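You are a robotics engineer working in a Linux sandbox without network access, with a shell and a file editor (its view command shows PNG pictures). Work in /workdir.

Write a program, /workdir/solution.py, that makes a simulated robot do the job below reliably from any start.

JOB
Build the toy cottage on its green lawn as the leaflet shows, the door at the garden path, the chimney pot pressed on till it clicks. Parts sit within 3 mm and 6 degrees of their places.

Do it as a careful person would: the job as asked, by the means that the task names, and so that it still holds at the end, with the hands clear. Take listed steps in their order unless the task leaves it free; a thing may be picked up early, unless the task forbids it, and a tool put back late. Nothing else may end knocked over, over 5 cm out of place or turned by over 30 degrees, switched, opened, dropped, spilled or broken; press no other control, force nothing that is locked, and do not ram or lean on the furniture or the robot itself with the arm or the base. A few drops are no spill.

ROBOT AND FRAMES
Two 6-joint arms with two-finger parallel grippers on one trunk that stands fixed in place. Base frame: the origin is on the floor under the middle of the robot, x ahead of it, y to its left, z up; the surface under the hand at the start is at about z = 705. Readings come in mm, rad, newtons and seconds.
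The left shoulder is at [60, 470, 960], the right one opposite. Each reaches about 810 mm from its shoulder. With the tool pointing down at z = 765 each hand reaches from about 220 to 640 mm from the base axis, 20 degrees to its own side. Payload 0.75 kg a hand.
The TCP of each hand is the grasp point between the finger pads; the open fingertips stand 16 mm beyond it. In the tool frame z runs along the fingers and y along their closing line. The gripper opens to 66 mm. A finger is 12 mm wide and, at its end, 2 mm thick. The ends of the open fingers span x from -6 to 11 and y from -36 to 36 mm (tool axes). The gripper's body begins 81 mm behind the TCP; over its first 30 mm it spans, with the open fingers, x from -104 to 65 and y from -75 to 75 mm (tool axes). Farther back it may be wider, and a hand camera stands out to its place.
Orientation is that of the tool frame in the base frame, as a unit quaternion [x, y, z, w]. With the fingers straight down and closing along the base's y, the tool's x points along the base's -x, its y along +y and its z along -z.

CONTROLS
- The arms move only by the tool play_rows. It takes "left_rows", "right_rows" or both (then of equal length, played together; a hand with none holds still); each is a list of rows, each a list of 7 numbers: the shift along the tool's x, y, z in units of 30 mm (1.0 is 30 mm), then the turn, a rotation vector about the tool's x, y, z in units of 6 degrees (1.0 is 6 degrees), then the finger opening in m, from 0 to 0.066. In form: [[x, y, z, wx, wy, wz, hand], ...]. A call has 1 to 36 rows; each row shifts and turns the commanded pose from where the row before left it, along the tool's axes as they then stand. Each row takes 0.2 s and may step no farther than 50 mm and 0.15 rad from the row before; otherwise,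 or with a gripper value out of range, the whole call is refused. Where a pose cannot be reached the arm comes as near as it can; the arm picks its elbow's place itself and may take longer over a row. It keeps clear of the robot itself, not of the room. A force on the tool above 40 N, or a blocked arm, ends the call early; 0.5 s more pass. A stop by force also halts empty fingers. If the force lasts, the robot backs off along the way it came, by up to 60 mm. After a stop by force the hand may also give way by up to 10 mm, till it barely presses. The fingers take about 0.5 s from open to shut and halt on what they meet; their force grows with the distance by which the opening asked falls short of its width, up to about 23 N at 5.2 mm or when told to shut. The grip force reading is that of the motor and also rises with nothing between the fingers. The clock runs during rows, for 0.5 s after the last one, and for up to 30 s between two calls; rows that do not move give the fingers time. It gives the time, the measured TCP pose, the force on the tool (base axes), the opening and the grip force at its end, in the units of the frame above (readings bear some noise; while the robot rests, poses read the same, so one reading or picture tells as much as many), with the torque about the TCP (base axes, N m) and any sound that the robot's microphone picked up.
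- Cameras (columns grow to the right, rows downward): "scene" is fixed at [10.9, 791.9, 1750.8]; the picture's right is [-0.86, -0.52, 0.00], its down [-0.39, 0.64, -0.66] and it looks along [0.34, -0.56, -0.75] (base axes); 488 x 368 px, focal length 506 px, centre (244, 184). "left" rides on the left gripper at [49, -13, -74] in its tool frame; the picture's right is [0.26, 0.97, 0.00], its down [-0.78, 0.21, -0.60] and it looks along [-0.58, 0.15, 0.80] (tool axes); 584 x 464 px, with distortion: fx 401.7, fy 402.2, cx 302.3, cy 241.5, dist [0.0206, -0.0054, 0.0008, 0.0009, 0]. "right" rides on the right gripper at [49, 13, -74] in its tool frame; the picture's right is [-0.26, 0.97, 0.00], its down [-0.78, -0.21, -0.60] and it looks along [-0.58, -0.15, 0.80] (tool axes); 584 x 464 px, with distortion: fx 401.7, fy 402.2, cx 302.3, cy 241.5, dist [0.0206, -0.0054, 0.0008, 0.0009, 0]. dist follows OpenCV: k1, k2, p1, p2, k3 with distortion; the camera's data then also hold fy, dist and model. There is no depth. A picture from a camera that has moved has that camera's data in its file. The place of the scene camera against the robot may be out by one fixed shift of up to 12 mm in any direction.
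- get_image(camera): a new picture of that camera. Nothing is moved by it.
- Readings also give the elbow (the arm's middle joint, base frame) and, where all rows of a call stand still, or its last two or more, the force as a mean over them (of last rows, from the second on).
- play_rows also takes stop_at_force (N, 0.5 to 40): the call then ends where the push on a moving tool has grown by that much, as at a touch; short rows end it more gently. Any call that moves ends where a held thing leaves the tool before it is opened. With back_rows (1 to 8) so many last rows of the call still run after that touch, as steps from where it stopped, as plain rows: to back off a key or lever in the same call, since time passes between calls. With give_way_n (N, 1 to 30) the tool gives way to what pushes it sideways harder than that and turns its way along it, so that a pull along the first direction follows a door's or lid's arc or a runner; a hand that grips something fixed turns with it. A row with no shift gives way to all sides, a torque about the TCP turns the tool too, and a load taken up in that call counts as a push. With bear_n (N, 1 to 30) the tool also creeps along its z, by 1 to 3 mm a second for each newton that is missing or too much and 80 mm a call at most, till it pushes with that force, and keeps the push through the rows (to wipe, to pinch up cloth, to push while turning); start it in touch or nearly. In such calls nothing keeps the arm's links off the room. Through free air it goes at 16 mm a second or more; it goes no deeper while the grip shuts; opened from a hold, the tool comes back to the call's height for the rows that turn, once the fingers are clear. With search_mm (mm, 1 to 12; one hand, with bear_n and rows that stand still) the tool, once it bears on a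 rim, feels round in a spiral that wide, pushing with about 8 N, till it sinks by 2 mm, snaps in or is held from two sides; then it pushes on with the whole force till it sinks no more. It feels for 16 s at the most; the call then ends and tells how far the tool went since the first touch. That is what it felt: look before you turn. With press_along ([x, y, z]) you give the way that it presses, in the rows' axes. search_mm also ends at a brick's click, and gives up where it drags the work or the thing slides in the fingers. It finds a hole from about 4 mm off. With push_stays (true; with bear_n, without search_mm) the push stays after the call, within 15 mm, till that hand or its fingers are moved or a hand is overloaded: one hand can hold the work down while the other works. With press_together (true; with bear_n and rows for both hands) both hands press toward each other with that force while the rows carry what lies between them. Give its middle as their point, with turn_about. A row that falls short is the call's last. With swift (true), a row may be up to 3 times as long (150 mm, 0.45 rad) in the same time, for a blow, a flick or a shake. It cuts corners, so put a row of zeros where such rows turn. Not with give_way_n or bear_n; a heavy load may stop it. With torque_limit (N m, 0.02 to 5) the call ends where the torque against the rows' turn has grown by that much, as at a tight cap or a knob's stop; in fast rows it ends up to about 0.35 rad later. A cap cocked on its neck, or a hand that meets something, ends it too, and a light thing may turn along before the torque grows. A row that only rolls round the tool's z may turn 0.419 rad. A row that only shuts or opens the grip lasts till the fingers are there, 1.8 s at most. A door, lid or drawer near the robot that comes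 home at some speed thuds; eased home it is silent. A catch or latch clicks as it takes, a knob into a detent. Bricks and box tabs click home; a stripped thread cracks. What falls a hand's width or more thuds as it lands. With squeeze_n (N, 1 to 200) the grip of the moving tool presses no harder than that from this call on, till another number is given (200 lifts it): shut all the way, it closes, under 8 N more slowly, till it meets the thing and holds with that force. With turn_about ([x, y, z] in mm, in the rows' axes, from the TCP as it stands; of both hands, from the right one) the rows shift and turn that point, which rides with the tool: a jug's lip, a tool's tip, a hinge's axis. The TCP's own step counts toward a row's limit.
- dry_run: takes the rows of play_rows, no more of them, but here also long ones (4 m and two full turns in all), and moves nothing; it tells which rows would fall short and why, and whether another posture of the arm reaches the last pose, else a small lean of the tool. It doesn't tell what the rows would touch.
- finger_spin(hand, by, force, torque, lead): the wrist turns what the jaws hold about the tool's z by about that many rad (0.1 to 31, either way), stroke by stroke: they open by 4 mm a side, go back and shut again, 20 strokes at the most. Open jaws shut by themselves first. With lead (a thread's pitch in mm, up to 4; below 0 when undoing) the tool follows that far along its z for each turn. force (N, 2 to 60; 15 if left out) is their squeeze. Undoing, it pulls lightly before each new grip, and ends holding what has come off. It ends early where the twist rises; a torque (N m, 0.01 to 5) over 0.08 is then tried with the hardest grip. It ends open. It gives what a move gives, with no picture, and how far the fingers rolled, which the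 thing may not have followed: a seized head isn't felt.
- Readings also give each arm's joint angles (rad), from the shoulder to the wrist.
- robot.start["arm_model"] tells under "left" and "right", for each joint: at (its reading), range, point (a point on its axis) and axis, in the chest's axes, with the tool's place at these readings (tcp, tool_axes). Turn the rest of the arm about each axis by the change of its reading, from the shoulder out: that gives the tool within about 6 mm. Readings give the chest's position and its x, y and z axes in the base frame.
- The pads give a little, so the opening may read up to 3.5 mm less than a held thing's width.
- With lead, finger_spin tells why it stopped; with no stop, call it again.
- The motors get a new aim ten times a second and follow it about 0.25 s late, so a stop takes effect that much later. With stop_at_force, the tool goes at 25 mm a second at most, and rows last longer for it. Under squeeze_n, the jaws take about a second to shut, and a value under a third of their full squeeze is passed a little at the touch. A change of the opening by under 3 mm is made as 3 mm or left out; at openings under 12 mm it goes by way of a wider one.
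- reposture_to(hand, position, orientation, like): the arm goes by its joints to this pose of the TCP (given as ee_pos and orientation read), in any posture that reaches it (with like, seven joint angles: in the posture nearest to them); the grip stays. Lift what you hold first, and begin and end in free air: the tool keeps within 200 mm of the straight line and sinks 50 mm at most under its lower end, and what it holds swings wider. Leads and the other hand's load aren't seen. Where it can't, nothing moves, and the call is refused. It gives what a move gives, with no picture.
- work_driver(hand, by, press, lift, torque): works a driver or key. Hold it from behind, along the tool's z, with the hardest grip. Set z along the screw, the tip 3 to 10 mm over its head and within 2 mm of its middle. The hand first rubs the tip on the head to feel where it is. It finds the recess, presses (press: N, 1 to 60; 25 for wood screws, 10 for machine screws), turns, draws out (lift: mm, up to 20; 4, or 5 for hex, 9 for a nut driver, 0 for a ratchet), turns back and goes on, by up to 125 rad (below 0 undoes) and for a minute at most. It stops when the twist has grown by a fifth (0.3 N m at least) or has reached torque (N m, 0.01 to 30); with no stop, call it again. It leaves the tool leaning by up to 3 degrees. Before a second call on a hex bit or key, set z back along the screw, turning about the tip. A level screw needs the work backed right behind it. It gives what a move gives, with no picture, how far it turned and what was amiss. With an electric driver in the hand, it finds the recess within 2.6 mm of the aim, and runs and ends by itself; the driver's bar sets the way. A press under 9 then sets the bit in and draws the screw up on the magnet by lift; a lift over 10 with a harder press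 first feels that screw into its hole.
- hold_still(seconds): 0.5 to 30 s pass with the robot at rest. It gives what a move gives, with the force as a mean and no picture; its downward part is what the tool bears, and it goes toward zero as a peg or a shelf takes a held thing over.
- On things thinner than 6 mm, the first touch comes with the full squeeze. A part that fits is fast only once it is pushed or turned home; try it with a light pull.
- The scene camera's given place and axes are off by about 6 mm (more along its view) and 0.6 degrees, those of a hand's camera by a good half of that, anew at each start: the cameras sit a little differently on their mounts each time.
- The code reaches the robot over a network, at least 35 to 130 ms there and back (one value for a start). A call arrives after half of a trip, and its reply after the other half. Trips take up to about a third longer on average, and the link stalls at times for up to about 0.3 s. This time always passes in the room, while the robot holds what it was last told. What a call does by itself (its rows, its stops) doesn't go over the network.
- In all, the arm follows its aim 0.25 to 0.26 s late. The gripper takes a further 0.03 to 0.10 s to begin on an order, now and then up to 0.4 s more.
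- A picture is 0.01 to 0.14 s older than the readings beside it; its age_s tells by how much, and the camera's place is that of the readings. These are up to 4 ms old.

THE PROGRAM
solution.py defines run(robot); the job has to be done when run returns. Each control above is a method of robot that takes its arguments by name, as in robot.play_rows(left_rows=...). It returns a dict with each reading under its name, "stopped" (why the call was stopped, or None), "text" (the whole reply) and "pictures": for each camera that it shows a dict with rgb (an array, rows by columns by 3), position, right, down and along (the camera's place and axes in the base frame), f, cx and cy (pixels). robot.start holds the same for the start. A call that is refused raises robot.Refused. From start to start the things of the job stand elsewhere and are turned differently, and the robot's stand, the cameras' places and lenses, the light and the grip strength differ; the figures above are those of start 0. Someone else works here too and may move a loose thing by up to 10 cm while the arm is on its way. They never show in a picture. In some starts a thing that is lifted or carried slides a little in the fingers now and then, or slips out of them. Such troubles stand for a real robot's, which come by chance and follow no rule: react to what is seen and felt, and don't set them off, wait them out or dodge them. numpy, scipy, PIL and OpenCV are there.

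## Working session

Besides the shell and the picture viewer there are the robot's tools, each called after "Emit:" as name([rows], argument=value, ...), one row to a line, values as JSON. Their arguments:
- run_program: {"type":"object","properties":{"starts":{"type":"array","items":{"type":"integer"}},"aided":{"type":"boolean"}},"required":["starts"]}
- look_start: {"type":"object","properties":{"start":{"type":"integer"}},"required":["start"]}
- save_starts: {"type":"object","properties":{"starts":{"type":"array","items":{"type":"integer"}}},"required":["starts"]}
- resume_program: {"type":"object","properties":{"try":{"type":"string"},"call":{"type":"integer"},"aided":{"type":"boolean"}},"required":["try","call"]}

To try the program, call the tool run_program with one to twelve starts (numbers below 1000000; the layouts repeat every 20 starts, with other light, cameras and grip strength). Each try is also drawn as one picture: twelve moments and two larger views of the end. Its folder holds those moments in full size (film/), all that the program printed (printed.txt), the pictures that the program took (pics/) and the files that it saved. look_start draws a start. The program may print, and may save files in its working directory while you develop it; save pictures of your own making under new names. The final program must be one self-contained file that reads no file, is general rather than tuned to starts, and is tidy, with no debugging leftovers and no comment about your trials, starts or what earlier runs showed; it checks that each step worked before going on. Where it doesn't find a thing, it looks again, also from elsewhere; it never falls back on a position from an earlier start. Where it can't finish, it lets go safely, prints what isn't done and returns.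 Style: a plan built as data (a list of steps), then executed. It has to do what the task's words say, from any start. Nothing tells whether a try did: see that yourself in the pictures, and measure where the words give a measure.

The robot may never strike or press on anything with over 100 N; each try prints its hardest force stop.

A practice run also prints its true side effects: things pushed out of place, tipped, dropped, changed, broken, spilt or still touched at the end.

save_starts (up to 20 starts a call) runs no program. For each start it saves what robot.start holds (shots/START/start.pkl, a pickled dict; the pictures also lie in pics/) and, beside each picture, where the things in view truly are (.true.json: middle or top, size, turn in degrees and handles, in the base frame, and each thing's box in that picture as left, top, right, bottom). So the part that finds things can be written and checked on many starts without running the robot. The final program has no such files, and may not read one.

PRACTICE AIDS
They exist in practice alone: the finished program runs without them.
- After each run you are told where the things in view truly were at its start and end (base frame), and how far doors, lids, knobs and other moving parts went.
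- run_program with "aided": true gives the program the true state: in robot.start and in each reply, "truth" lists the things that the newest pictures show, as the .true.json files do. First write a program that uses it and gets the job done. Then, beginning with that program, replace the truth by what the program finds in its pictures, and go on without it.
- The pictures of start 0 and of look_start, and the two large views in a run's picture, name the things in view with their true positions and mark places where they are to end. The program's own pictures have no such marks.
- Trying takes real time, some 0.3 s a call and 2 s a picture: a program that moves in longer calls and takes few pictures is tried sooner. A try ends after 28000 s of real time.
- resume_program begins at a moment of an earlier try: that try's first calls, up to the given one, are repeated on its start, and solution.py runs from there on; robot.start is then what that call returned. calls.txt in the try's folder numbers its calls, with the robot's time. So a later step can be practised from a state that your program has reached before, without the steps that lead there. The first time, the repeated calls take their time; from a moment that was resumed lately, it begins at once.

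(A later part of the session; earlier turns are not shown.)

```bash
cd /workdir && cat src/e_arm.py src/f_rig.py
```

```text
# ---------------------------------------------------------------- the arms

class Chain:
    """The joints of one arm: waist, shoulder, elbow, forearm roll, wrist pitch and wrist roll."""

    JOINTS = [0, 1, 3, 4, 5, 6]
    THICKNESS = 42.0

    def __init__(self, model, chest):
        self.signs = np.where([1, 0, 0, 1, 0, 1], -np.sign(model["axis"][0][2]), 1)
        points, angles = np.array(model["point"])[self.JOINTS], self.own(model["at"])
        self.limits = np.array(model["range"])[self.JOINTS]
        self.shoulder = points[1] + chest
        upper = about_z(angles[0]) @ (points[2] - points[1])
        self.bend = np.arctan2(upper[0], upper[2]) - angles[1]
        self.upper, self.fore, self.hand = np.linalg.norm([upper, points[4] - points[2], model["tcp"] - points[4]],
                                                          axis=1)

    def own(self, readings):
        """The six joint angles, counted the same way on both arms."""
        return np.array(readings)[self.JOINTS] * self.signs

    def links(self, angles):
        """The tool's pose, and a point on the axis of each joint and that axis."""
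        waist = about_z(-angles[0])
        fore = waist @ about_y(angles[1] + angles[2])
        hand = fore @ about_z(-angles[3]) @ about_y(angles[4])
        elbow = self.shoulder + self.upper * (waist @ about_y(angles[1] + self.bend))[:, 2]
        wrist = elbow + self.fore * fore[:, 2]
        return (pose(wrist + self.hand * hand[:, 2], hand @ about_z(-angles[5])),
                np.array([self.shoulder, self.shoulder, elbow, wrist, wrist, wrist]),
                np.array([-UP, waist[:, 1], waist[:, 1], -fore[:, 2], hand[:, 1], -hand[:, 2]]))

    def tool(self, angles):
        return self.links(angles)[0]

    def beads(self, angles):
        """Points along the upper arm and the forearm."""
        _, points, _ = self.links(angles)
        return np.vstack([np.linspace(points[1], points[2], 4)[2:], np.linspace(points[2], points[3], 7)[1:]])

    def rates(self, angles, frame):
        """The twist of the hand, in this frame, for a turn of each joint."""
        _, points, axes = self.links(angles)
        return adjoint(inverse(frame)) @ np.hstack([np.cross(points, axes), axes]).T

    def stretch(self, tool):
        """By how much the arm could be longer than it has to be for this pose of the tool."""
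        return self.upper + self.fore - np.linalg.norm(tool[:3, 3] - self.hand * tool[:3, 2] - self.shoulder)

    def postures(self, tool):
        """The joint angles for a pose of the tool, with the wrist bent one way and the other."""
        wrist = tool[:3, 3] - self.hand * tool[:3, 2] - self.shoulder
        span = min(np.linalg.norm(wrist), self.upper + self.fore - 1e-6)
        slope, waist = np.arctan2(np.hypot(*wrist[:2]), wrist[2]), -np.arctan2(wrist[1], wrist[0])
        upper, fore = (np.arccos(np.clip((span ** 2 + a ** 2 - b ** 2) / (2 * span * a), -1, 1))
                       for a, b in ((self.upper, self.fore), (self.fore, self.upper)))
        shoulder = slope - upper - self.bend
        rest = (about_z(-waist) @ about_y(slope + fore)).T @ tool[:3, :3]
        return np.array([(waist, shoulder, slope + fore - shoulder, -np.arctan2(way * rest[1, 2], way * rest[0, 2]),
                          way * np.arccos(np.clip(rest[2, 2], -1, 1)), -np.arctan2(way * rest[2, 1], -way * rest[2, 0]))
                         for way in (1, -1)])

    def nearest(self, tool, angles):
        postures = angles + (self.postures(tool) - angles + np.pi) % (2 * np.pi) - np.pi
        return postures[np.abs(postures - angles).sum(1).argmin()]

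    def slack(self, angles):
        """The least distance of a joint from its limits."""
        return min((angles - self.limits[:, 0]).min(), (self.limits[:, 1] - angles).min())

    def awkwardness(self, angles):
        """Grows near a straight elbow, a straight wrist and the joints' limits, and with a twisted forearm."""
        straight = max(0.0, 1 - self.stretch(self.tool(angles)) / 40)
        return (3 * straight ** 2 + 2 * max(0.0, 1 - abs(angles[4]) / 0.6) ** 2
                + 2 * max(0.0, 1 - self.slack(angles) / 0.35) ** 2 + 0.25 * angles[3] ** 2 + 0.3 * (angles[4] < 0))

    def loads(self, angles):
        """About how hard the arm's weight turns each joint, as a share of the most."""
        tool, points, axes = self.links(angles)
        weights = np.array([points[2], points[3], tool[:3, 3] - 110 * tool[:3, 2] - 8 * tool[:3, 0]])
        borne = np.array([[1, 1, 1], [1, 1, 1], [0, 1, 1], [0, 0, 1], [0, 0, 1], [0, 0, 1]])
        levers = (np.cross(weights - points[:, None], -UP) * axes[:, None]).sum(2)
        return (levers * borne).sum(1) / (1, 1500, 700, 90, 90, 90)


class Arm(Body):
    """One arm, as the pose of its tool. Its state is the error of its joint readings.

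    That error has a fixed part, a part that grows with the load, and a part that wanders as the joints move.
    """

    FIXED = np.array([15, 20, 20, 45, 25, 25]) * 1e-3
    LOADED = np.array([0, 12, 12, 12, 12, 0]) * 1e-3
    WANDERING = np.array([2.5, 2.5, 2.5, 4, 4, 4]) * 1e-3
    WANDERING_SPAN = 0.4
    LAG = np.array([[2, -3, 0, 3, 1, 3], [-2, -5, -5, -3, -4, -3]]) * 1e-3
    LAG_LOADED = np.array([[0, -2, 0, -3, -3, 0], [0, -48, -6, -3, -3, 0]]) * 1e-3
    COMPLIANCE = np.array([4.5, 3.5, 2.5, 6, 4, 6]) * 1e-6

    def __init__(self, world, side, start):
        super().__init__(world, side, None, np.zeros(18), np.r_[self.FIXED, self.LOADED, self.WANDERING], palm_shape())
        self.chain = Chain(start["arm_model"][side], np.array(start["chest position"]))
        self.angles = self.chain.own(start[f"{side}_joint angles"])
        self.opening, self.force = 0.0, np.zeros(3)
        self.tints = []
        self.picture = self.develop(start["pictures"][side])
        self.mounts = [inverse(self.reported(start)) @ self.picture.given]
        self.camera = Body(world, "camera", self, self.mounts[0], np.r_[2.5, 2.5, 3.5, np.full(3, 0.4 * DEG)])
        self.fingers = [Body(world, "finger", self, np.eye(4), spreads(0.1, 0.1, 0.05, 0.05), finger_shape(way))
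                        for way in (1, -1)]
        self.read(start)
        self.aim, self.asked = self.angles, 66.0
        self.learnt, self.drift = np.zeros((2, 6)), np.zeros(6)
        self.held = None

    def develop(self, data):
        """Makes a picture ready. The first few ones tell the camera's colour cast and brightness."""
        picture = Picture(data)
        tint = picture.wood_tint() if len(self.tints) < 5 else None
        if tint is not None:
            self.tints.append(tint)
        if self.tints:
            picture.tint = np.median(self.tints, 0)
        return picture

    def reported(self, reply):
        return pose(reply[f"{self.name}_ee_pos"], Rotation.from_quat(reply[f"{self.name}_orientation"]).as_matrix())

    def read(self, reply):
        angles = self.chain.own(reply[f"{self.name}_joint angles"])
        tool = self.chain.tool(angles)
        weights = 1 / np.repeat([0.12, 1.1e-3], 3)
        rates = self.chain.rates(angles, tool) * weights[:, None]
        miss = to_twist(inverse(tool) @ self.reported(reply)) * weights
        self.take_in(angles + np.linalg.solve(rates.T @ rates + np.eye(6) / 0.6e-3 ** 2, rates.T @ miss))
        opening = reply[f"{self.name}_opening"]
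        for way, finger in zip((1, -1), self.fingers):
            finger.local = shift(y=way * (opening - self.opening) / 2) @ finger.local
        self.opening, self.force = opening, np.array(reply[f"{self.name}_ft_force"])

    def expose(self, data):
        """Takes in a new picture, whose camera place tells where the joints have crept since the last reading."""
        self.picture = self.develop(data)
        self.mounts.append(inverse(self.chain.tool(self.angles)) @ self.picture.given)
        first = self.mounts[0]
        mount = first @ from_twist(np.median([to_twist(inverse(first) @ mount) for mount in self.mounts[-15:]], 0))
        self.take_in(self.chain.nearest(self.picture.given @ inverse(mount), self.angles))

    def take_in(self, angles):
        """Takes in a new reading of the joints."""
        kept = np.exp(-np.linalg.norm(angles - self.angles) / self.WANDERING_SPAN)
        slot = slice(self.slot.start + 12, self.slot.stop)
        self.world.covariance[slot] *= kept
        self.world.covariance[:, slot] *= kept
        self.world.covariance[slot, slot] += np.diag((1 - kept ** 2) * self.WANDERING ** 2)
        self.local = self.local * np.repeat([1, 1, kept], 6)
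        self.angles, self.load = angles, self.chain.loads(angles)

    def pieces(self, *openings):
        """The shapes of the hand at these openings, each with its pose on the tool and the room that it wants."""
        return [(self.shape, np.eye(4), 4.0)] + [(finger.shape, shift(y=way * opening / 2), 0.0) for opening in openings
                                                 for way, finger in zip((1, -1), self.fingers)]

    def true_angles(self):
        return self.angles + self.local[:6] + self.local[6:12] * self.load + self.local[12:]

    def error_at(self, angles):
        """What the true angles will exceed the readings by, in about this posture."""
        kept = np.exp(-np.linalg.norm(angles - self.true_angles()) / self.WANDERING_SPAN)
        return self.local[:6] + self.local[6:12] * self.chain.loads(angles) + kept * self.local[12:]

    @contextmanager
    def imagined(self, posture):
        """Has the arm stand in this posture, in thought."""
        angles = self.angles
        self.angles = angles + posture - self.true_angles()
        try:
            yield
        finally:
            self.angles = angles

    def postures(self, tool, care=1.0):
        """The postures that give this pose of the tool and leave the joints room, each with its awkwardness."""
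        if self.chain.stretch(tool) < 8 * care:
            return []
        return [(posture, self.chain.awkwardness(posture)) for posture in self.chain.postures(tool)
                if self.chain.slack(posture) > 0.1 * care and abs(posture[4]) > 0.25 * care]

    def lags(self, angles):
        """How far the command has to lie beyond a joint to move it forward, and to move it back."""
        return self.LAG + self.LAG_LOADED * self.chain.loads(angles) + self.learnt + self.drift

    def learn(self, before):
        """Corrects the lags by how far the joints stayed behind their command on their way from these angles."""
        forward, back = surplus = np.clip(self.aim - self.angles - self.lags(self.angles), -0.01, 0.01)
        went_forward = (self.angles - before > 1.5e-3) | (forward > 0)
        went_back = ((self.angles - before < -1.5e-3) | (back < 0)) & ~went_forward
        surplus = surplus * (went_forward, went_back)
        self.learnt += 0.1 * surplus
        self.drift += 0.35 * surplus.sum(0)

    def placed(self):
        return self.chain.tool(self.true_angles())

    def response(self):
        twists = self.chain.rates(self.true_angles(), np.eye(4))
        result = np.zeros((6, len(self.world.covariance)))
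        result[:, self.slot] = np.hstack([twists, twists * self.load, twists])
        return result

    def correct(self, error):
        self.local = self.local + error


# ---------------------------------------------------------------- room to move

class Space:
    """The room that one arm has while everything else stands still."""

    ENOUGH, APART = 30.0, 22.0

    def __init__(self, rig, arm, without=(), openings=()):
        self.rig, self.arm, self.other = rig, arm, rig.other(arm)
        self.moving = arm.pieces(*(openings or [arm.opening]))
        if arm.held and arm.held not in without:
            self.moving.append((arm.held.shape, arm.held.local, 0.0))
        self.still = [(body.shape, inverse(body.placed()), 0.0) for body in rig.world.bodies
                      if body.shape and body.root() not in rig.arms and body not in without]
        self.without, self.theirs, self.their_links = without, [], np.zeros((0, 3))
        if self.other not in without:
            self.mind(self.other.true_angles())

    def mind(self, angles):
        """Keeps clear of the other arm in this posture, too."""
        back = self.other.placed() @ inverse(self.other.chain.tool(angles))
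        self.theirs += [(body.shape, inverse(body.placed()) @ back, self.APART) for body in self.rig.world.bodies
                        if body.shape and body.root() is self.other and body not in self.without]
        self.their_links = np.vstack([self.their_links, self.other.chain.beads(angles)])

    def clearance(self, angles):
        """The least distance, beyond what is wanted in any case, from the arm in this posture to anything."""
        tool, links = self.arm.chain.tool(angles), self.arm.chain.beads(angles)
        least = min(self.ENOUGH, self.rig.bounds(links[2:]).min() - Chain.THICKNESS)
        for shape, back, spare in self.still + self.theirs:
            least = min(least, shape.distances(apply(back, links)).min() - Chain.THICKNESS - spare)
        if len(self.their_links):
            apart = np.linalg.norm(links[:, None] - self.their_links, axis=2).min()
            least = min(least, apart - 2 * Chain.THICKNESS - self.APART)
        for shape, local, own_spare in self.moving:
            placed = tool @ local
            least = min(least, self.rig.bounds(apply(placed, shape.points)).min() - 4.5 * own_spare)
            if len(self.their_links):
                apart = shape.distances(apply(inverse(placed), self.their_links)).min()
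                least = min(least, apart - Chain.THICKNESS - self.APART)
            for other, back, spare in self.still + self.theirs:
                if least > -1:
                    spare += own_spare
                    least = other.distance(shape, back @ placed, least + spare) - spare
        return least

    def passable(self, first, last, margins):
        """Whether the joints can go evenly from one posture to the other, with the margins at its ends."""
        count = int(np.abs(last - first) @ (650, 650, 500, 300, 300, 120) / 30) + 2
        shares = np.arange(1, count) / count
        for share in shares[np.argsort(np.abs(shares - 0.5) % 0.25)]:
            needed = min(18.0, margins[0] + 6 * share * count - 6, margins[1] + 6 * (1 - share) * count - 6)
            if self.clearance(first + share * (last - first)) < needed:
                return False
        return True

    def route(self, first, last):
        """Postures by which the arm gets from the first to the last one."""
        chain = self.arm.chain
        ends = [(posture, self.clearance(posture)) for posture in (first, last)]
        if self.passable(first, last, (ends[0][1], ends[1][1])):
            return [last]
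        trees = [[(posture, margin, [posture])] for posture, margin in ends]
        for attempt in range(300):
            near, far = trees[attempt % 2], trees[1 - attempt % 2]
            start, margin, path = near[self.rig.world.random.integers(len(near))]
            tool = chain.tool(start)
            if attempt < 6:
                tool[:3, 3] += (40 + 25 * attempt) * (UP - 0.2 * unit(tool[:3, 3] - chain.shoulder))
                between = chain.nearest(tool, start)
            else:
                between = start + self.rig.world.random.random() * (far[0][0] - start) * self.rig.world.random.random(6)
                between += self.rig.world.random.normal((0, -0.15, -0.05, 0, 0, 0), (0.15, 0.2, 0.2, 0.3, 0.3, 0.3))
            if chain.slack(between) < 0.05 or chain.stretch(chain.tool(between)) < 30 or self.clearance(between) < 18 \
                    or not self.passable(start, between, (margin, 18)):
                continue
            near.append((between, 18, path + [between]))
            for end, end_margin, rest in far[:1] + far[1:][-3:]:
                if self.passable(between, end, (18, end_margin)):
                    whole = path + [between] + rest[::-1]
                    return (whole[::-1] if attempt % 2 else whole)[1:]
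        raise NoWay(f"the {self.arm.name} arm finds no free way")


# ---------------------------------------------------------------- moving and looking

class Rig:
    """The robot: moves its arms against their friction, and keeps the world up to date."""

    def __init__(self, robot):
        self.robot, self.world = robot, World()
        self.left, self.right = self.arms = [Arm(self.world, side, robot.start) for side in ("left", "right")]
        self.back = 520.0
        self.heard = ""

    def other(self, arm):
        return self.right if arm is self.left else self.left

    def bounds(self, points):
        """How far points keep from the table, the robot's trunk and whatever stands behind the kit."""
        x, _, z = points.T
        behind = np.maximum(0.92 * (self.back - x) + 0.38 * (z - TABLE), z - TABLE - 290)
        return np.minimum.reduce([z - TABLE, behind, np.maximum(x - 125, z - 1010)])

    def call(self, arm, control, **arguments):
        """Uses a control that moves this arm."""
        try:
            reply = getattr(self.robot, control)(**arguments)
        except self.robot.Refused as refusal:
            raise NoWay(f"the {arm.name} arm was refused a move: {refusal}") from None
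        for each in self.arms:
            each.read(reply)
        self.heard += str(reply.get("heard") or "")
        if reply["stopped"]:
            arm.aim = None
            raise Trouble(f"the {arm.name} arm was stopped: {reply['stopped']}")

    def play(self, arm, aims, still, **options):
        """Sends the arm's command through these joint angles."""
        tools = [arm.chain.tool(aim) for aim in [arm.aim, *aims]]
        rows = []
        for first, last in zip(tools, tools[1:]):
            far, angle = gap(first, last)
            count = int(max(far / 45, angle / 0.14)) + 1
            stages = [blend(first, last, k / count) for k in range(count + 1)]
            rows += [to_twist(inverse(a) @ b) / np.repeat([30, 6 * DEG], 3) for a, b in zip(stages, stages[1:])]
        rows = [[*map(float, row), arm.asked / 1000] for row in rows + [np.zeros(6)] * still]
        arm.aim = aims[-1] if aims else arm.aim
        for first in range(0, len(rows), 36):
            self.call(arm, "play_rows", **{f"{arm.name}_rows": rows[first:first + 36]}, **options)

    def grip(self, arm, opening, newtons=200):
        arm.asked = float(opening)
        self.play(arm, [], 3, squeeze_n=newtons)

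    def steer(self, arm, goals):
        """Leads the joints through these readings, making up for the lag that friction gives them."""
        start = last = arm.angles
        lag, aims = arm.aim - arm.angles, []
        arm.drift *= np.exp(-np.abs(goals[-1] - start).max() / 0.05)
        for goal in goals:
            moving = np.abs(goal - last) > 3e-4
            needed = np.where(moving, np.where(goal > last, *arm.lags(goal)), lag)
            if np.abs(needed - lag).max() > 0.012:
                aims.append(last + needed)
            lag, last = needed, np.where(moving, goal, last)
            aims.append(last + lag)
        self.play(arm, aims, 1)
        arm.learn(start)

    def bear(self, arm, aim, force):
        """Has the tool push with about this force more than it does with that command."""
        levers = arm.chain.rates(arm.true_angles(), pose(arm.placed()[:3, 3]))[:3]
        self.play(arm, [aim + force @ levers * arm.COMPLIANCE], 2)

    def go(self, arm, postures, opening=None):
        """Travels to the first posture, once the other hand, if it is empty, is out of the way of them all."""
        other, opening = self.other(arm), arm.asked if opening is None else opening
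        if opening < arm.asked:
            self.grip(arm, opening)
        with_it, without_it = Space(self, arm), Space(self, arm, [other])
        if not other.held and any(with_it.clearance(posture) < min(without_it.clearance(posture), 10) - 0.1
                                  for posture in postures):
            self.park(other)
        try:
            self.travel(arm, postures[0])
        except NoWay:
            if other.held:
                raise
            self.park(other)
            self.travel(arm, postures[0])
        if opening > arm.asked:
            self.grip(arm, opening)

    def park(self, arm):
        side = np.sign(arm.chain.shoulder[1])
        posture, _ = min(arm.postures(shift(340, 400 * side, 1010) @ DOWNWARD), key=lambda option: option[1])
        if np.abs(posture - arm.true_angles()).max() > 0.15:
            self.travel(arm, posture)

    def travel(self, arm, posture):
        """Takes the arm to a posture through free air."""
        for stage in Space(self, arm).route(arm.true_angles(), posture):
            self.swing(arm, stage)

    def swing(self, arm, posture, splits=2):
        """Moves the joints evenly to a posture. If the robot refuses that, it goes in halves, and at last by rows."""
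        arm.drift[:] = 0
        reading = posture - arm.error_at(posture)
        try:
            self.command(arm, reading + np.where(reading > arm.angles, *arm.lags(reading)))
        except NoWay:
            if splits:
                for stage in ((arm.true_angles() + posture) / 2, posture):
                    self.swing(arm, stage, splits - 1)
            else:
                note('by rows', arm.angles, reading)
                count = int(np.abs(reading - arm.angles).max() / 0.05) + 2
                self.steer(arm, list(np.linspace(arm.angles, reading, count)[1:]))
                note('by rows, missed', arm.angles - reading)
                if np.abs(arm.angles - reading).max() > 0.1:
                    arm.aim = None
                    raise NoWay(f"the {arm.name} arm can't get there") from None

    def command(self, arm, aim):
        """Sets the arm's command to these joint angles, whatever it was."""
        tool, like = arm.chain.tool(aim), np.zeros(7)
        like[Chain.JOINTS] = aim * arm.chain.signs
        self.call(arm, "reposture_to", hand=arm.name, position=tool[:3, 3].tolist(), like=like.tolist(),
                  orientation=Rotation.from_matrix(tool[:3, :3]).as_quat().tolist())
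        arm.aim = aim

    def relax(self, arm):
        """Takes all push out of the command of an arm that was stopped or is caught."""
        arm.drift[:], arm.aim = 0, arm.angles
        with suppress(NoWay):
            self.command(arm, arm.angles + arm.lags(arm.angles).mean(0))

    def glide(self, arm, target, about=np.eye(4), step=8.0):
        """Moves a frame on the tool straight to the target."""
        posture = arm.true_angles()
        start = arm.chain.tool(posture) @ about
        far, angle = gap(start, target)
        count = int(max(far, 150 * angle) / step) + 1
        goals = []
        for k in range(1, count + 1):
            posture = arm.chain.nearest(blend(start, target, k / count) @ inverse(about), posture)
            goals.append(posture - arm.error_at(posture))
        self.steer(arm, goals)

    def nudge(self, arm, target, about, loose):
        """One small move toward the target. The wrist, which moves by jerks, is used only where it is needed."""
        frame = arm.placed() @ about
        rates = arm.chain.rates(arm.true_angles(), frame) / loose[:, None]
        miss = to_twist(inverse(frame) @ target) / loose
        used = np.ones(6, bool)
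        for _ in range(3):
            change = np.zeros(6)
            change[used] = np.linalg.solve(rates[:, used].T @ rates[:, used] + np.eye(used.sum()) / 0.04 ** 2,
                                           rates[:, used].T @ miss)
            used &= np.abs(change) > np.array([0.4, 0.6, 0.9, 4, 3.5, 5]) * 1e-3
        self.steer(arm, [arm.angles + change * used])

    def hone(self, arm, target, about, loose, tries=6):
        """Nudges till a frame on the tool is at the target, within these bounds along its own axes."""
        for _ in range(tries):
            if (np.abs(to_twist(inverse(arm.placed() @ about) @ target)) < loose).all():
                break
            self.nudge(arm, target, about, loose)

    def creep(self, arm, first, last, about, loose):
        """Leads a frame on the tool from one pose to another in short moves, each of which corrects the one before."""
        far, angle = gap(first, last)
        count = int(max(far, 100 * angle) / 2.3) + 1
        for k in range(1, count + 1):
            self.nudge(arm, blend(first, last, k / count), about, loose)

    def shoot(self, arm):
        arm.expose(self.robot.get_image(camera=arm.name)["pictures"][arm.name])
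        return arm.picture

    def vantage(self, space, bodies, focus, known, distances):
        """The free posture from which the camera adds most to what is known of the bodies at the focus, or None."""
        arm, options, loose = space.arm, [], spreads(0.4, 1.2, 0.5, 0.6)
        to_tool = spin(x=-0.06) @ inverse(arm.camera.local)
        for azimuth, tilt, roll, distance in itertools.product(range(0, 360, 24), (15, 32, 46, 57, 67),
                                                               range(0, 360, 36), distances):
            axes = about_z(azimuth * DEG) @ about_y(np.pi - tilt * DEG) @ about_z(roll * DEG)
            tool = pose(focus[:3, 3] - distance * axes[:, 2], axes) @ to_tool
            options += [(cost + 0.15 * np.abs(posture - arm.angles).sum(), (azimuth, tilt, distance), posture)
                        for posture, cost in arm.postures(tool)]
        best, tried = (np.inf, None), set()
        for cost, place, posture in sorted(options, key=lambda option: option[0]):
            if cost > best[0] or len(tried) > 60:
                break
            if place not in tried and space.clearance(posture) >= 19:
                tried.add(place)
                with arm.imagined(posture):
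                    information = known + self.world.insight(arm.picture, arm.camera, bodies, focus)
                left = np.linalg.inv(information * np.outer(loose, loose) + np.eye(6) / 25)
                best = min(best, (cost + 1.5 * np.log(1 + 3 * np.einsum("kii", left).sum()), posture),
                           key=lambda option: option[0])
        return best[1]
```

Emit:
run_program(starts=[6000,6001,6002,6003,6004,6005,6006,6007,6008,6009])

```text
start 6000: the program ran to its end; ended at 590 s after 551 calls; force stops 0; side effects: none; picture: runs/048_start6000/film.png
truly, at the start (base frame, mm): cottage lawn middle [441.0, -9.0, 716.0], turned -101.0 degrees; grooved corner post middle [355.0, 195.0, 760.0], turned -91.0 degrees; grooved corner post middle [407.0, 194.0, 760.0], turned -91.0 degrees; grooved corner post middle [459.0, 193.0, 760.0], turned -91.0 degrees; grooved corner post middle [511.0, 192.0, 760.0], turned -91.0 degrees; cottage blue window panel middle [463.0, 333.0, 748.0], turned -91.0 degrees; cottage short side panel middle [355.0, 335.0, 748.0], turned -91.0 degrees; cottage short side panel middle [517.0, 332.0, 748.0], turned -91.0 degrees; cottage yellow door panel middle [409.0, 334.0, 748.0], turned -91.0 degrees; cottage roof middle [459.0, -287.0, 752.0], turned -74.0 degrees; chimney pot middle [421.0, -431.0, 720.0], turned -79.0 degrees; wooden play tray middle [435.0, 289.0, 716.0], turned -91.0 degrees; wooden play tray middle [440.0, -313.0, 712.0], turned -88.0 degrees; leaflet middle [729.0, 147.0, 838.0], turned -90.0 degrees; left birch drawer middle [431.0, -6.0, 591.0], slid to 0.0 (shut 0.0, open 304.0); blue stacking ring middle [635.0, -220.0, 714.0], turned -90.0 degrees
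truly, at the end (base frame, mm): cottage lawn middle [441.0, -9.0, 716.0], turned -101.0 degrees; cottage yellow door panel middle [401.0, -2.0, 764.0], turned -101.0 degrees; cottage roof middle [442.0, -9.0, 843.0], turned -101.0 degrees; chimney pot middle [442.0, -9.0, 888.0], turned -111.0 degrees; wooden play tray middle [440.0, -313.0, 712.0], turned -88.0 degrees; wooden play tray middle [435.0, 289.0, 716.0], turned -91.0 degrees; green hexagon block middle [658.0, -449.0, 724.0], turned -39.0 degrees; blue cylinder block middle [658.0, -343.0, 724.0], turned -73.0 degrees; middle birch drawer middle [431.0, -428.0, 591.0], slid to 0.0 (shut 0.0, open 304.0); yellow triangle block middle [685.0, -393.0, 724.0], turned -56.0 degrees; glockenspiel mallet middle [562.0, -620.0, 713.0], turned -90.0 degrees; blue stacking ring middle [635.0, -220.0, 714.0], turned -90.0 degrees
truly, parts that move: left birch drawer slides from 0 (shut) to 304 (open) mm: 0 at the start, 0 to 0 on the way, 0 at the end; top grey drawer slides from 0 (shut) to 296 (open) mm: 0 at the start, 0 to 0 on the way, 0 at the end; middle birch drawer slides from 0 (shut) to 304 (open) mm: 0 at the start, 0 to 0 on the way, 0 at the end
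white panel: the right arm finds no free way
The cottage is built.

start 6001: the program ran to its end; ended at 449 s after 452 calls; force stops 0; side effects: none; picture: runs/048_start6001/film.png
truly, at the start (base frame, mm): cottage lawn middle [355.0, 85.0, 716.0], turned -83.0 degrees; grooved corner post middle [253.0, 271.0, 760.0], turned -93.0 degrees; grooved corner post middle [305.0, 268.0, 760.0], turned -93.0 degrees; grooved corner post middle [357.0, 266.0, 760.0], turned -93.0 degrees; grooved corner post middle [409.0, 263.0, 760.0], turned -93.0 degrees; cottage blue window panel middle [365.0, 406.0, 748.0], turned -93.0 degrees; cottage short side panel middle [257.0, 411.0, 748.0], turned -93.0 degrees; cottage short side panel middle [419.0, 403.0, 748.0], turned -93.0 degrees; cottage yellow door panel middle [311.0, 408.0, 748.0], turned -93.0 degrees; cottage roof middle [305.0, -269.0, 752.0], turned 138.0 degrees; chimney pot middle [347.0, -426.0, 714.0], turned 89.0 degrees; wooden play tray middle [314.0, -242.0, 712.0], turned -88.0 degrees; wooden play tray middle [335.0, 362.0, 716.0], turned -93.0 degrees; blue stacking ring middle [535.0, -170.0, 714.0], turned -90.0 degrees; green stacking ring middle [615.0, -115.0, 714.0], turned -90.0 degrees; leaflet middle [655.0, 186.0, 838.0], turned -87.0 degrees
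truly, at the end (base frame, mm): cottage lawn middle [355.0, 85.0, 716.0], turned -83.0 degrees; cottage roof middle [354.0, 84.0, 843.0], turned 97.0 degrees; chimney pot middle [354.0, 84.0, 888.0], turned -125.0 degrees; wooden play tray middle [335.0, 362.0, 716.0], turned -93.0 degrees; wooden play tray middle [314.0, -242.0, 712.0], turned -88.0 degrees; green hexagon block middle [558.0, -399.0, 724.0], turned -39.0 degrees; blue cylinder block middle [558.0, -293.0, 724.0], turned -73.0 degrees; yellow triangle block middle [585.0, -343.0, 724.0], turned -56.0 degrees; glockenspiel mallet middle [462.0, -570.0, 713.0], turned -90.0 degrees; toy glockenspiel middle [550.0, -570.0, 718.0], turned -90.0 degrees; red cube block middle [580.0, -240.0, 721.0], turned -90.0 degrees; blue stacking ring middle [535.0, -170.0, 714.0], turned -90.0 degrees; shape sorter lid middle [713.0, -315.0, 794.0], turned to -0.0 degrees (shut 0.0, open 115.0); leaflet middle [655.0, 186.0, 838.0], turned -87.0 degrees
truly, parts that move: shape sorter lid turns from 0 (shut) to 115 (open) degrees: -0 at the start, -0 to -0 on the way, -0 at the end
The cottage is built.

start 6002: the program ran to its end; ended at 527 s after 474 calls; force stops 0; side effects: none; picture: runs/048_start6002/film.png
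truly, at the start (base frame, mm): cottage lawn middle [418.0, 55.0, 716.0], turned -87.0 degrees; grooved corner post middle [306.0, 228.0, 760.0], turned -90.0 degrees; grooved corner post middle [358.0, 228.0, 760.0], turned -90.0 degrees; grooved corner post middle [410.0, 228.0, 760.0], turned -90.0 degrees; grooved corner post middle [462.0, 228.0, 760.0], turned -90.0 degrees; cottage blue window panel middle [411.0, 368.0, 748.0], turned -90.0 degrees; cottage short side panel middle [303.0, 368.0, 748.0], turned -90.0 degrees; cottage short side panel middle [465.0, 368.0, 748.0], turned -90.0 degrees; cottage yellow door panel middle [357.0, 368.0, 748.0], turned -90.0 degrees; cottage roof middle [419.0, -165.0, 752.0], turned -176.0 degrees; chimney pot middle [372.0, -451.0, 714.0], turned 171.0 degrees; wooden play tray middle [384.0, 323.0, 716.0], turned -90.0 degrees; wooden play tray middle [379.0, -239.0, 712.0], turned -87.0 degrees; leaflet middle [649.0, 187.0, 838.0], turned -95.0 degrees; blue stacking ring middle [585.0, -170.0, 714.0], turned -90.0 degrees; green stacking ring middle [665.0, -115.0, 714.0], turned -90.0 degrees
truly, at the end (base frame, mm): cottage lawn middle [418.0, 55.0, 716.0], turned -87.0 degrees; grooved corner post middle [374.0, 108.0, 761.0], turned -86.0 degrees; grooved corner post middle [454.0, 113.0, 761.0], turned -86.0 degrees; cottage short side panel middle [414.0, 110.0, 764.0], turned -176.0 degrees; cottage yellow door panel middle [378.0, 53.0, 764.0], turned -86.0 degrees; cottage roof middle [417.0, 54.0, 843.0], turned -86.0 degrees; chimney pot middle [417.0, 54.0, 888.0], turned -86.0 degrees; wooden play tray middle [384.0, 324.0, 716.0], turned -90.0 degrees; wooden play tray middle [379.0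, -239.0, 712.0], turned -87.0 degrees; green hexagon block middle [608.0, -399.0, 724.0], turned -39.0 degrees; glockenspiel mallet middle [512.0, -570.0, 713.0], turned -90.0 degrees; blue cylinder block middle [608.0, -293.0, 724.0], turned -73.0 degrees; yellow triangle block middle [635.0, -343.0, 724.0], turned -56.0 degrees; toy glockenspiel middle [600.0, -570.0, 718.0], turned -90.0 degrees; red cube block middle [630.0, -240.0, 721.0], turned -90.0 degrees; leaflet middle [649.0, 187.0, 838.0], turned -95.0 degrees
The cottage is built.

start 6003: the program ran to its end; ended at 453 s after 451 calls; force stops 0; side effects: none; picture: runs/048_start6003/film.png
truly, at the start (base frame, mm): cottage lawn middle [401.0, 100.0, 716.0], turned -112.0 degrees; grooved corner post middle [351.0, 310.0, 760.0], turned -93.0 degrees; grooved corner post middle [403.0, 307.0, 760.0], turned -93.0 degrees; grooved corner post middle [455.0, 305.0, 760.0], turned -93.0 degrees; grooved corner post middle [507.0, 302.0, 760.0], turned -93.0 degrees; cottage blue window panel middle [463.0, 444.0, 748.0], turned -93.0 degrees; cottage short side panel middle [355.0, 450.0, 748.0], turned -93.0 degrees; cottage short side panel middle [516.0, 442.0, 748.0], turned -93.0 degrees; cottage yellow door panel middle [409.0, 447.0, 748.0], turned -93.0 degrees; cottage roof middle [463.0, -226.0, 752.0], turned -109.0 degrees; chimney pot middle [331.0, -260.0, 720.0], turned -129.0 degrees; wooden play tray middle [433.0, 401.0, 716.0], turned -93.0 degrees; wooden play tray middle [423.0, -208.0, 712.0], turned -92.0 degrees; left birch drawer middle [431.0, 94.0, 591.0], slid to 0.0 (shut 0.0, open 304.0); leaflet middle [689.0, 240.0, 838.0], turned -90.0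 degrees; blue stacking ring middle [635.0, -120.0, 714.0], turned -90.0 degrees
truly, at the end (base frame, mm): cottage lawn middle [401.0, 100.0, 716.0], turned -112.0 degrees; cottage roof middle [400.0, 100.0, 843.0], turned 68.0 degrees; chimney pot middle [400.0, 100.0, 888.0], turned -85.0 degrees; wooden play tray middle [432.0, 401.0, 716.0], turned -93.0 degrees; wooden play tray middle [423.0, -208.0, 712.0], turned -92.0 degrees; glockenspiel mallet middle [562.0, -520.0, 713.0], turned -90.0 degrees; green hexagon block middle [658.0, -349.0, 724.0], turned -39.0 degrees; middle birch drawer middle [431.0, -328.0, 591.0], slid to 0.0 (shut 0.0, open 304.0); leaflet middle [689.0, 240.0, 838.0], turned -90.0 degrees; toy glockenspiel middle [650.0, -520.0, 718.0], turned -90.0 degrees
truly, parts that move: left birch drawer slides from 0 (shut) to 304 (open) mm: 0 at the start, 0 to 0 on the way, 0 at the end; top grey drawer slides from 0 (shut) to 296 (open) mm: 0 at the start, 0 to 0 on the way, 0 at the end; middle birch drawer slides from 0 (shut) to 304 (open) mm: 0 at the start, 0 to 0 on the way, 0 at the end
The cottage is built.

start 6004: the program ran to its end; ended at 599 s after 552 calls; force stops 0; side effects: none; picture: runs/048_start6004/film.png
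truly, at the start (base frame, mm): cottage lawn middle [346.0, -18.0, 716.0], turned 109.0 degrees; grooved corner post middle [297.0, 200.0, 760.0], turned -95.0 degrees; grooved corner post middle [349.0, 196.0, 760.0], turned -95.0 degrees; grooved corner post middle [401.0, 192.0, 760.0], turned -95.0 degrees; grooved corner post middle [452.0, 188.0, 760.0], turned -95.0 degrees; cottage blue window panel middle [413.0, 331.0, 748.0], turned -95.0 degrees; cottage short side panel middle [305.0, 340.0, 748.0], turned -95.0 degrees; cottage short side panel middle [467.0, 327.0, 748.0], turned -95.0 degrees; cottage yellow door panel middle [359.0, 336.0, 748.0], turned -95.0 degrees; cottage roof middle [415.0, -283.0, 752.0], turned -79.0 degrees; chimney pot middle [298.0, -302.0, 720.0], turned -56.0 degrees; wooden play tray middle [382.0, 289.0, 716.0], turned -95.0 degrees; leaflet middle [693.0, 143.0, 838.0], turned -86.0 degrees; teal fish ball middle [778.0, 534.0, 756.0], turned -90.0 degrees; top grey drawer middle [374.0, 436.0, 567.0], slid to 0.0 (shut 0.0, open 296.0)
truly, at the end (base frame, mm): cottage lawn middle [342.0, -24.0, 716.0], turned 104.0 degrees; grooved corner post middle [317.0, -87.0, 760.0], turned 15.0 degrees; grooved corner post middle [395.0, -67.0, 760.0], turned 14.0 degrees; grooved corner post middle [290.0, 19.0, 760.0], turned -165.0 degrees; grooved corner post middle [367.0, 39.0, 760.0], turned -75.0 degrees; cottage blue window panel middle [304.0, -33.0, 765.0], turned -76.0 degrees; cottage short side panel middle [352.0, -149.0, 743.0], turned 0.0 degrees; cottage short side panel middle [467.0, 327.0, 748.0], turned -95.0 degrees; cottage yellow door panel middle [359.0, 336.0, 748.0], turned -95.0 degrees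; cottage roof middle [415.0, -283.0, 752.0], turned -79.0 degrees; chimney pot middle [299.0, -301.0, 720.0], turned 22.0 degrees; wooden play tray middle [394.0, -307.0, 712.0], turned -93.0 degrees; wooden play tray middle [382.0, 289.0, 716.0], turned -95.0 degrees; green hexagon block middle [608.0, -449.0, 724.0], turned -39.0 degrees; blue cylinder block middle [608.0, -343.0, 724.0], turned -73.0 degrees; yellow triangle block middle [635.0, -393.0, 724.0], turned -56.0 degrees
truly, parts that move: top grey drawer slides from 0 (shut) to 296 (open) mm: 0 at the start, 0 to 0 on the way, 0 at the end; left birch drawer slides from 0 (shut) to 304 (open) mm: 0 at the start, 0 to 0 on the way, 0 at the end; middle birch drawer slides from 0 (shut) to 304 (open) mm: 0 at the start, 0 to 0 on the way, 0 at the end
white panel: the white panel is not where it was
white panel: the white panel has not gone in
white panel: the white panel has not gone in
white panel: the white panel has not gone in
white panel: the white panel is not held as it has to be
white panel: the white panel has not gone in
white panel: the white panel has not gone in
Gave up: the white panel has not gone in.
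Not done: slide in one side wall; slide in the other side wall; slide in the door at the path; set the roof on; find the chimney pot; set the pot on the chimney; press the pot on till it clicks; check the cottage

start 6005: the program ran to its end; ended at 472 s after 463 calls; force stops 0; side effects: none; picture: runs/048_start6005/film.png
truly, at the start (base frame, mm): cottage lawn middle [352.0, 27.0, 716.0], turned 75.0 degrees; grooved corner post middle [250.0, 263.0, 760.0], turned -94.0 degrees; grooved corner post middle [302.0, 260.0, 760.0], turned -94.0 degrees; grooved corner post middle [354.0, 256.0, 760.0], turned -94.0 degrees; grooved corner post middle [406.0, 253.0, 760.0], turned -94.0 degrees; cottage blue window panel middle [364.0, 396.0, 748.0], turned -94.0 degrees; cottage short side panel middle [257.0, 403.0, 748.0], turned -94.0 degrees; cottage short side panel middle [418.0, 392.0, 748.0], turned -94.0 degrees; cottage yellow door panel middle [311.0, 399.0, 748.0], turned -94.0 degrees; cottage roof middle [396.0, -246.0, 752.0], turned 89.0 degrees; chimney pot middle [248.0, -243.0, 720.0], turned 165.0 degrees; wooden play tray middle [335.0, 353.0, 716.0], turned -94.0 degrees; wooden play tray middle [343.0, -258.0, 712.0], turned -91.0 degrees; blue stacking ring middle [535.0, -170.0, 714.0], turned -90.0 degrees; leaflet middle [654.0, 187.0, 838.0], turned -100.0 degrees; green stacking ring middle [615.0, -115.0, 714.0], turned -90.0 degrees
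truly, at the end (base frame, mm): cottage lawn middle [352.0, 27.0, 716.0], turned 75.0 degrees; cottage roof middle [353.0, 28.0, 843.0], turned 76.0 degrees; chimney pot middle [353.0, 28.0, 888.0], turned 170.0 degrees; wooden play tray middle [334.0, 353.0, 716.0], turned -94.0 degrees; wooden play tray middle [343.0, -258.0, 712.0], turned -91.0 degrees; green hexagon block middle [558.0, -399.0, 724.0], turned -39.0 degrees; blue cylinder block middle [558.0, -293.0, 724.0], turned -73.0 degrees; yellow triangle block middle [585.0, -343.0, 724.0], turned -56.0 degrees; glockenspiel mallet middle [462.0, -570.0, 713.0], turned -90.0 degrees; toy glockenspiel middle [550.0, -570.0, 718.0], turned -90.0 degrees; red cube block middle [580.0, -240.0, 721.0], turned -90.0 degrees; blue stacking ring middle [535.0, -170.0, 714.0], turned -90.0 degrees; leaflet middle [654.0, 187.0, 838.0], turned -100.0 degrees; shape sorter lid middle [713.0, -315.0, 794.0], turned to -0.0 degrees (shut 0.0, open 115.0)
truly, parts that move: shape sorter lid turns from 0 (shut) to 115 (open) degrees: -0 at the start, -0 to -0 on the way, -0 at the end
The cottage is built.

start 6006: the program ran to its end; ended at 503 s after 489 calls; force stops 0; side effects: none; picture: runs/048_start6006/film.png
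truly, at the start (base frame, mm): cottage lawn middle [421.0, 34.0, 716.0], turned -32.0 degrees; grooved corner post middle [307.0, 276.0, 760.0], turned -94.0 degrees; grooved corner post middle [410.0, 269.0, 760.0], turned -94.0 degrees; grooved corner post middle [462.0, 266.0, 760.0], turned -94.0 degrees; cottage blue window panel middle [421.0, 409.0, 748.0], turned -94.0 degrees; cottage short side panel middle [313.0, 416.0, 748.0], turned -94.0 degrees; cottage short side panel middle [475.0, 405.0, 748.0], turned -94.0 degrees; cottage yellow door panel middle [367.0, 412.0, 748.0], turned -94.0 degrees; cottage roof middle [375.0, -228.0, 752.0], turned -153.0 degrees; chimney pot middle [325.0, -387.0, 720.0], turned 51.0 degrees; wooden play tray middle [391.0, 366.0, 716.0], turned -94.0 degrees; wooden play tray middle [364.0, -270.0, 712.0], turned -89.0 degrees; blue stacking ring middle [585.0, -170.0, 714.0], turned -90.0 degrees; leaflet middle [675.0, 182.0, 838.0], turned -85.0 degrees; green stacking ring middle [665.0, -115.0, 714.0], turned -90.0 degrees; red cube block middle [630.0, -240.0, 721.0], turned -90.0 degrees
truly, at the end (base frame, mm): cottage lawn middle [421.0, 34.0, 716.0], turned -32.0 degrees; grooved corner post middle [445.0, -30.0, 760.0], turned 148.0 degrees; grooved corner post middle [353.0, 29.0, 760.0], turned -122.0 degrees; cottage yellow door panel middle [399.0, 0.0, 764.0], turned 148.0 degrees; cottage roof middle [420.0, 33.0, 843.0], turned -32.0 degrees; chimney pot middle [420.0, 33.0, 888.0], turned -124.0 degrees; wooden play tray middle [391.0, 366.0, 716.0], turned -94.0 degrees; wooden play tray middle [364.0, -270.0, 712.0], turned -89.0 degrees; green hexagon block middle [608.0, -399.0, 724.0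], turned -39.0 degrees; glockenspiel mallet middle [512.0, -570.0, 713.0], turned -90.0 degrees; blue cylinder block middle [608.0, -293.0, 724.0], turned -73.0 degrees; yellow triangle block middle [635.0, -343.0, 724.0], turned -56.0 degrees; middle birch drawer middle [381.0, -378.0, 591.0], slid to 0.0 (shut 0.0, open 304.0); toy glockenspiel middle [600.0, -570.0, 718.0], turned -90.0 degrees; red cube block middle [630.0, -240.0, 721.0], turned -90.0 degrees; blue stacking ring middle [585.0, -170.0, 714.0], turned -90.0 degrees
truly, parts that move: middle birch drawer slides from 0 (shut) to 304 (open) mm: 0 at the start, 0 to 0 on the way, 0 at the end
The cottage is built.

start 6007: the program ran to its end; ended at 465 s after 464 calls; force stops 0; side effects: none; picture: runs/048_start6007/film.png
truly, at the start (base frame, mm): cottage lawn middle [441.0, 143.0, 716.0], turned 77.0 degrees; grooved corner post middle [341.0, 379.0, 760.0], turned -100.0 degrees; grooved corner post middle [392.0, 370.0, 760.0], turned -100.0 degrees; grooved corner post middle [443.0, 360.0, 760.0], turned -100.0 degrees; grooved corner post middle [494.0, 351.0, 760.0], turned -100.0 degrees; cottage blue window panel middle [469.0, 498.0, 748.0], turned -100.0 degrees; cottage short side panel middle [363.0, 517.0, 748.0], turned -100.0 degrees; cottage short side panel middle [522.0, 488.0, 748.0], turned -100.0 degrees; cottage yellow door panel middle [416.0, 507.0, 748.0], turned -100.0 degrees; cottage roof middle [418.0, -139.0, 752.0], turned -63.0 degrees; chimney pot middle [444.0, -340.0, 715.0], turned -23.0 degrees; wooden play tray middle [435.0, 458.0, 716.0], turned -100.0 degrees; wooden play tray middle [435.0, -150.0, 712.0], turned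 -90.0 degrees; left birch drawer middle [431.0, 144.0, 591.0], slid to 0.0 (shut 0.0, open 304.0); blue stacking ring middle [635.0, -70.0, 714.0], turned -90.0 degrees; top grey drawer middle [424.0, 586.0, 567.0], slid to 0.0 (shut 0.0, open 296.0)
truly, at the end (base frame, mm): cottage lawn middle [441.0, 143.0, 716.0], turned 77.0 degrees; grooved corner post middle [468.0, 81.0, 760.0], turned -102.0 degrees; grooved corner post middle [390.0, 99.0, 760.0], turned -102.0 degrees; grooved corner post middle [414.0, 206.0, 760.0], turned -102.0 degrees; cottage blue window panel middle [402.0, 153.0, 764.0], turned -103.0 degrees; cottage short side panel middle [428.0, 90.0, 764.0], turned 167.0 degrees; cottage roof middle [441.0, 144.0, 843.0], turned -102.0 degrees; chimney pot middle [441.0, 144.0, 888.0], turned -122.0 degrees; wooden play tray middle [433.0, 459.0, 716.0], turned -101.0 degrees; glockenspiel mallet middle [562.0, -470.0, 713.0], turned -90.0 degrees; wooden play tray middle [435.0, -150.0, 712.0], turned -90.0 degrees; toy glockenspiel middle [650.0, -470.0, 718.0], turned -90.0 degrees; middle birch drawer middle [431.0, -278.0, 591.0], slid to 0.0 (shut 0.0, open 304.0)
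truly, parts that move: left birch drawer slides from 0 (shut) to 304 (open) mm: 0 at the start, 0 to 0 on the way, 0 at the end; top grey drawer slides from 0 (shut) to 296 (open) mm: 0 at the start, 0 to 0 on the way, 0 at the end; middle birch drawer slides from 0 (shut) to 304 (open) mm: 0 at the start, 0 to 0 on the way, 0 at the end
The cottage is built.

start 6008: the program ran to its end; ended at 534 s after 497 calls; force stops 1, the hardest at 48 N; side effects: none; picture: runs/048_start6008/film.png
truly, at the start (base frame, mm): cottage lawn middle [484.0, 81.0, 716.0], turned -7.0 degrees; grooved corner post middle [407.0, 285.0, 760.0], turned -90.0 degrees; grooved corner post middle [459.0, 285.0, 760.0], turned -90.0 degrees; grooved corner post middle [511.0, 285.0, 760.0], turned -90.0 degrees; grooved corner post middle [563.0, 285.0, 760.0], turned -90.0 degrees; cottage blue window panel middle [512.0, 425.0, 748.0], turned -90.0 degrees; cottage short side panel middle [404.0, 425.0, 748.0], turned -90.0 degrees; cottage short side panel middle [566.0, 425.0, 748.0], turned -90.0 degrees; cottage yellow door panel middle [458.0, 425.0, 748.0], turned -90.0 degrees; cottage roof middle [488.0, -182.0, 752.0], turned -71.0 degrees; chimney pot middle [393.0, -326.0, 720.0], turned 128.0 degrees; wooden play tray middle [470.0, -208.0, 712.0], turned -85.0 degrees; wooden play tray middle [485.0, 380.0, 716.0], turned -90.0 degrees; left birch drawer middle [481.0, 94.0, 591.0], slid to 0.0 (shut 0.0, open 304.0)
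truly, at the end (base frame, mm): cottage lawn middle [439.0, 144.0, 723.0], turned -12.0 degrees; grooved corner post middle [510.0, 2.0, 715.0], turned -112.0 degrees; grooved corner post middle [376.0, 113.0, 765.0], turned -102.0 degrees; grooved corner post middle [501.0, 168.0, 770.0], turned -102.0 degrees; grooved corner post middle [393.0, 191.0, 771.0], turned -103.0 degrees; cottage blue window panel middle [446.0, 179.0, 775.0], turned 168.0 degrees; cottage short side panel middle [574.0, 86.0, 707.0], turned -148.0 degrees; cottage short side panel middle [385.0, 151.0, 772.0], turned -103.0 degrees; cottage yellow door panel middle [434.0, 100.0, 768.0], turned 167.0 degrees; cottage roof middle [488.0, -182.0, 752.0], turned -71.0 degrees; chimney pot middle [395.0, -325.0, 720.0], turned 50.0 degrees; wooden play tray middle [484.0, 380.0, 716.0], turned -90.0 degrees; wooden play tray middle [470.0, -208.0, 712.0], turned -85.0 degrees; glockenspiel mallet middle [612.0, -520.0, 713.0], turned -90.0 degrees
truly, parts that move: left birch drawer slides from 0 (shut) to 304 (open) mm: 0 at the start, 0 to 0 on the way, 0 at the end; top grey drawer slides from 0 (shut) to 296 (open) mm: 0 at the start, 0 to 0 on the way, 0 at the end; middle birch drawer slides from 0 (shut) to 304 (open) mm: 0 at the start, 0 to 0 on the way, 0 at the end
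yellow panel: the yellow panel is not where it was
yellow panel: the left arm was stopped: stopped (left hand): the force on the tool passed its limit at 48 N (the readings are from after the stop); the commanded pose is now the measured one
yellow panel: the lawn is not where it was
post: no hand reaches both the post and its place
post: no hand reaches both the post and its place
post: no hand reaches both the post and its place
post: no hand reaches both the post and its place
post: no hand reaches both the post and its place
post: no hand reaches both the post and its place
post: no hand reaches both the post and its place
Gave up: no hand reaches both the post and its place.
Not done: slide in the door at the path; set the roof on; find the chimney pot; set the pot on the chimney; press the pot on till it clicks; check the cottage

start 6009: the program ran to its end; ended at 584 s after 517 calls; force stops 2, the hardest at 45 N; side effects: none; picture: runs/048_start6009/film.png
truly, at the start (base frame, mm): cottage lawn middle [520.0, -3.0, 716.0], turned -77.0 degrees; grooved corner post middle [417.0, 200.0, 760.0], turned -86.0 degrees; grooved corner post middle [469.0, 203.0, 760.0], turned -86.0 degrees; grooved corner post middle [521.0, 207.0, 760.0], turned -86.0 degrees; grooved corner post middle [573.0, 210.0, 760.0], turned -86.0 degrees; cottage blue window panel middle [513.0, 347.0, 748.0], turned -86.0 degrees; cottage short side panel middle [405.0, 340.0, 748.0], turned -86.0 degrees; cottage short side panel middle [566.0, 350.0, 748.0], turned -86.0 degrees; cottage yellow door panel middle [459.0, 343.0, 748.0], turned -86.0 degrees; cottage roof middle [438.0, -252.0, 752.0], turned 12.0 degrees; chimney pot middle [436.0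, -489.0, 715.0], turned -118.0 degrees; wooden play tray middle [489.0, 300.0, 716.0], turned -86.0 degrees; wooden play tray middle [473.0, -297.0, 712.0], turned -87.0 degrees; blue stacking ring middle [685.0, -220.0, 714.0], turned -90.0 degrees; left birch drawer middle [481.0, -6.0, 591.0], slid to 0.0 (shut 0.0, open 304.0); leaflet middle [805.0, 140.0, 838.0], turned -95.0 degrees
truly, at the end (base frame, mm): cottage lawn middle [512.0, -53.0, 716.0], turned -89.0 degrees; grooved corner post middle [553.0, -107.0, 760.0], turned 91.0 degrees; grooved corner post middle [473.0, -109.0, 760.0], turned -88.0 degrees; grooved corner post middle [466.0, 4.0, 768.0], turned -89.0 degrees; grooved corner post middle [550.0, 3.0, 760.0], turned -89.0 degrees; cottage blue window panel middle [552.0, -52.0, 765.0], turned -88.0 degrees; cottage short side panel middle [513.0, -108.0, 765.0], turned 1.0 degrees; cottage short side panel middle [529.0, 348.0, 727.0], turned 94.0 degrees; cottage yellow door panel middle [457.0, 342.0, 748.0], turned -86.0 degrees; cottage roof middle [439.0, -254.0, 752.0], turned 12.0 degrees; chimney pot middle [436.0, -489.0, 715.0], turned -118.0 degrees; wooden play tray middle [473.0, -302.0, 712.0], turned -88.0 degrees; wooden play tray middle [486.0, 299.0, 716.0], turned -86.0 degrees; middle birch drawer middle [481.0, -428.0, 591.0], slid to 0.0 (shut 0.0, open 304.0)
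truly, parts that move: left birch drawer slides from 0 (shut) to 304 (open) mm: 0 at the start, 0 to 0 on the way, 0 at the end; middle birch drawer slides from 0 (shut) to 304 (open) mm: 0 at the start, 0 to 0 on the way, 0 at the end; top grey drawer slides from 0 (shut) to 296 (open) mm: 0 at the start, 0 to 0 on the way, 0 at the end
white panel: the left arm was stopped: stopped in row 3 (left hand): the force on the tool passed its limit at 40 N (the readings are from after the stop); the commanded pose is now the measured one
white panel: the left arm was stopped: stopped (left hand): the force on the tool passed its limit at 45 N (the readings are from after the stop); the commanded pose is now the measured one
white panel: the lawn is not where it was
white panel: the white panel is not held as it has to be
white panel: the white panel is not where it was
white panel: no hand reaches both the white panel and its place
white panel: no hand reaches both the white panel and its place
Gave up: no hand reaches both the white panel and its place.
Not done: slide in the other side wall; slide in the door at the path; set the roof on; find the chimney pot; set the pot on the chimney; press the pot on till it clicks; check the cottage
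```

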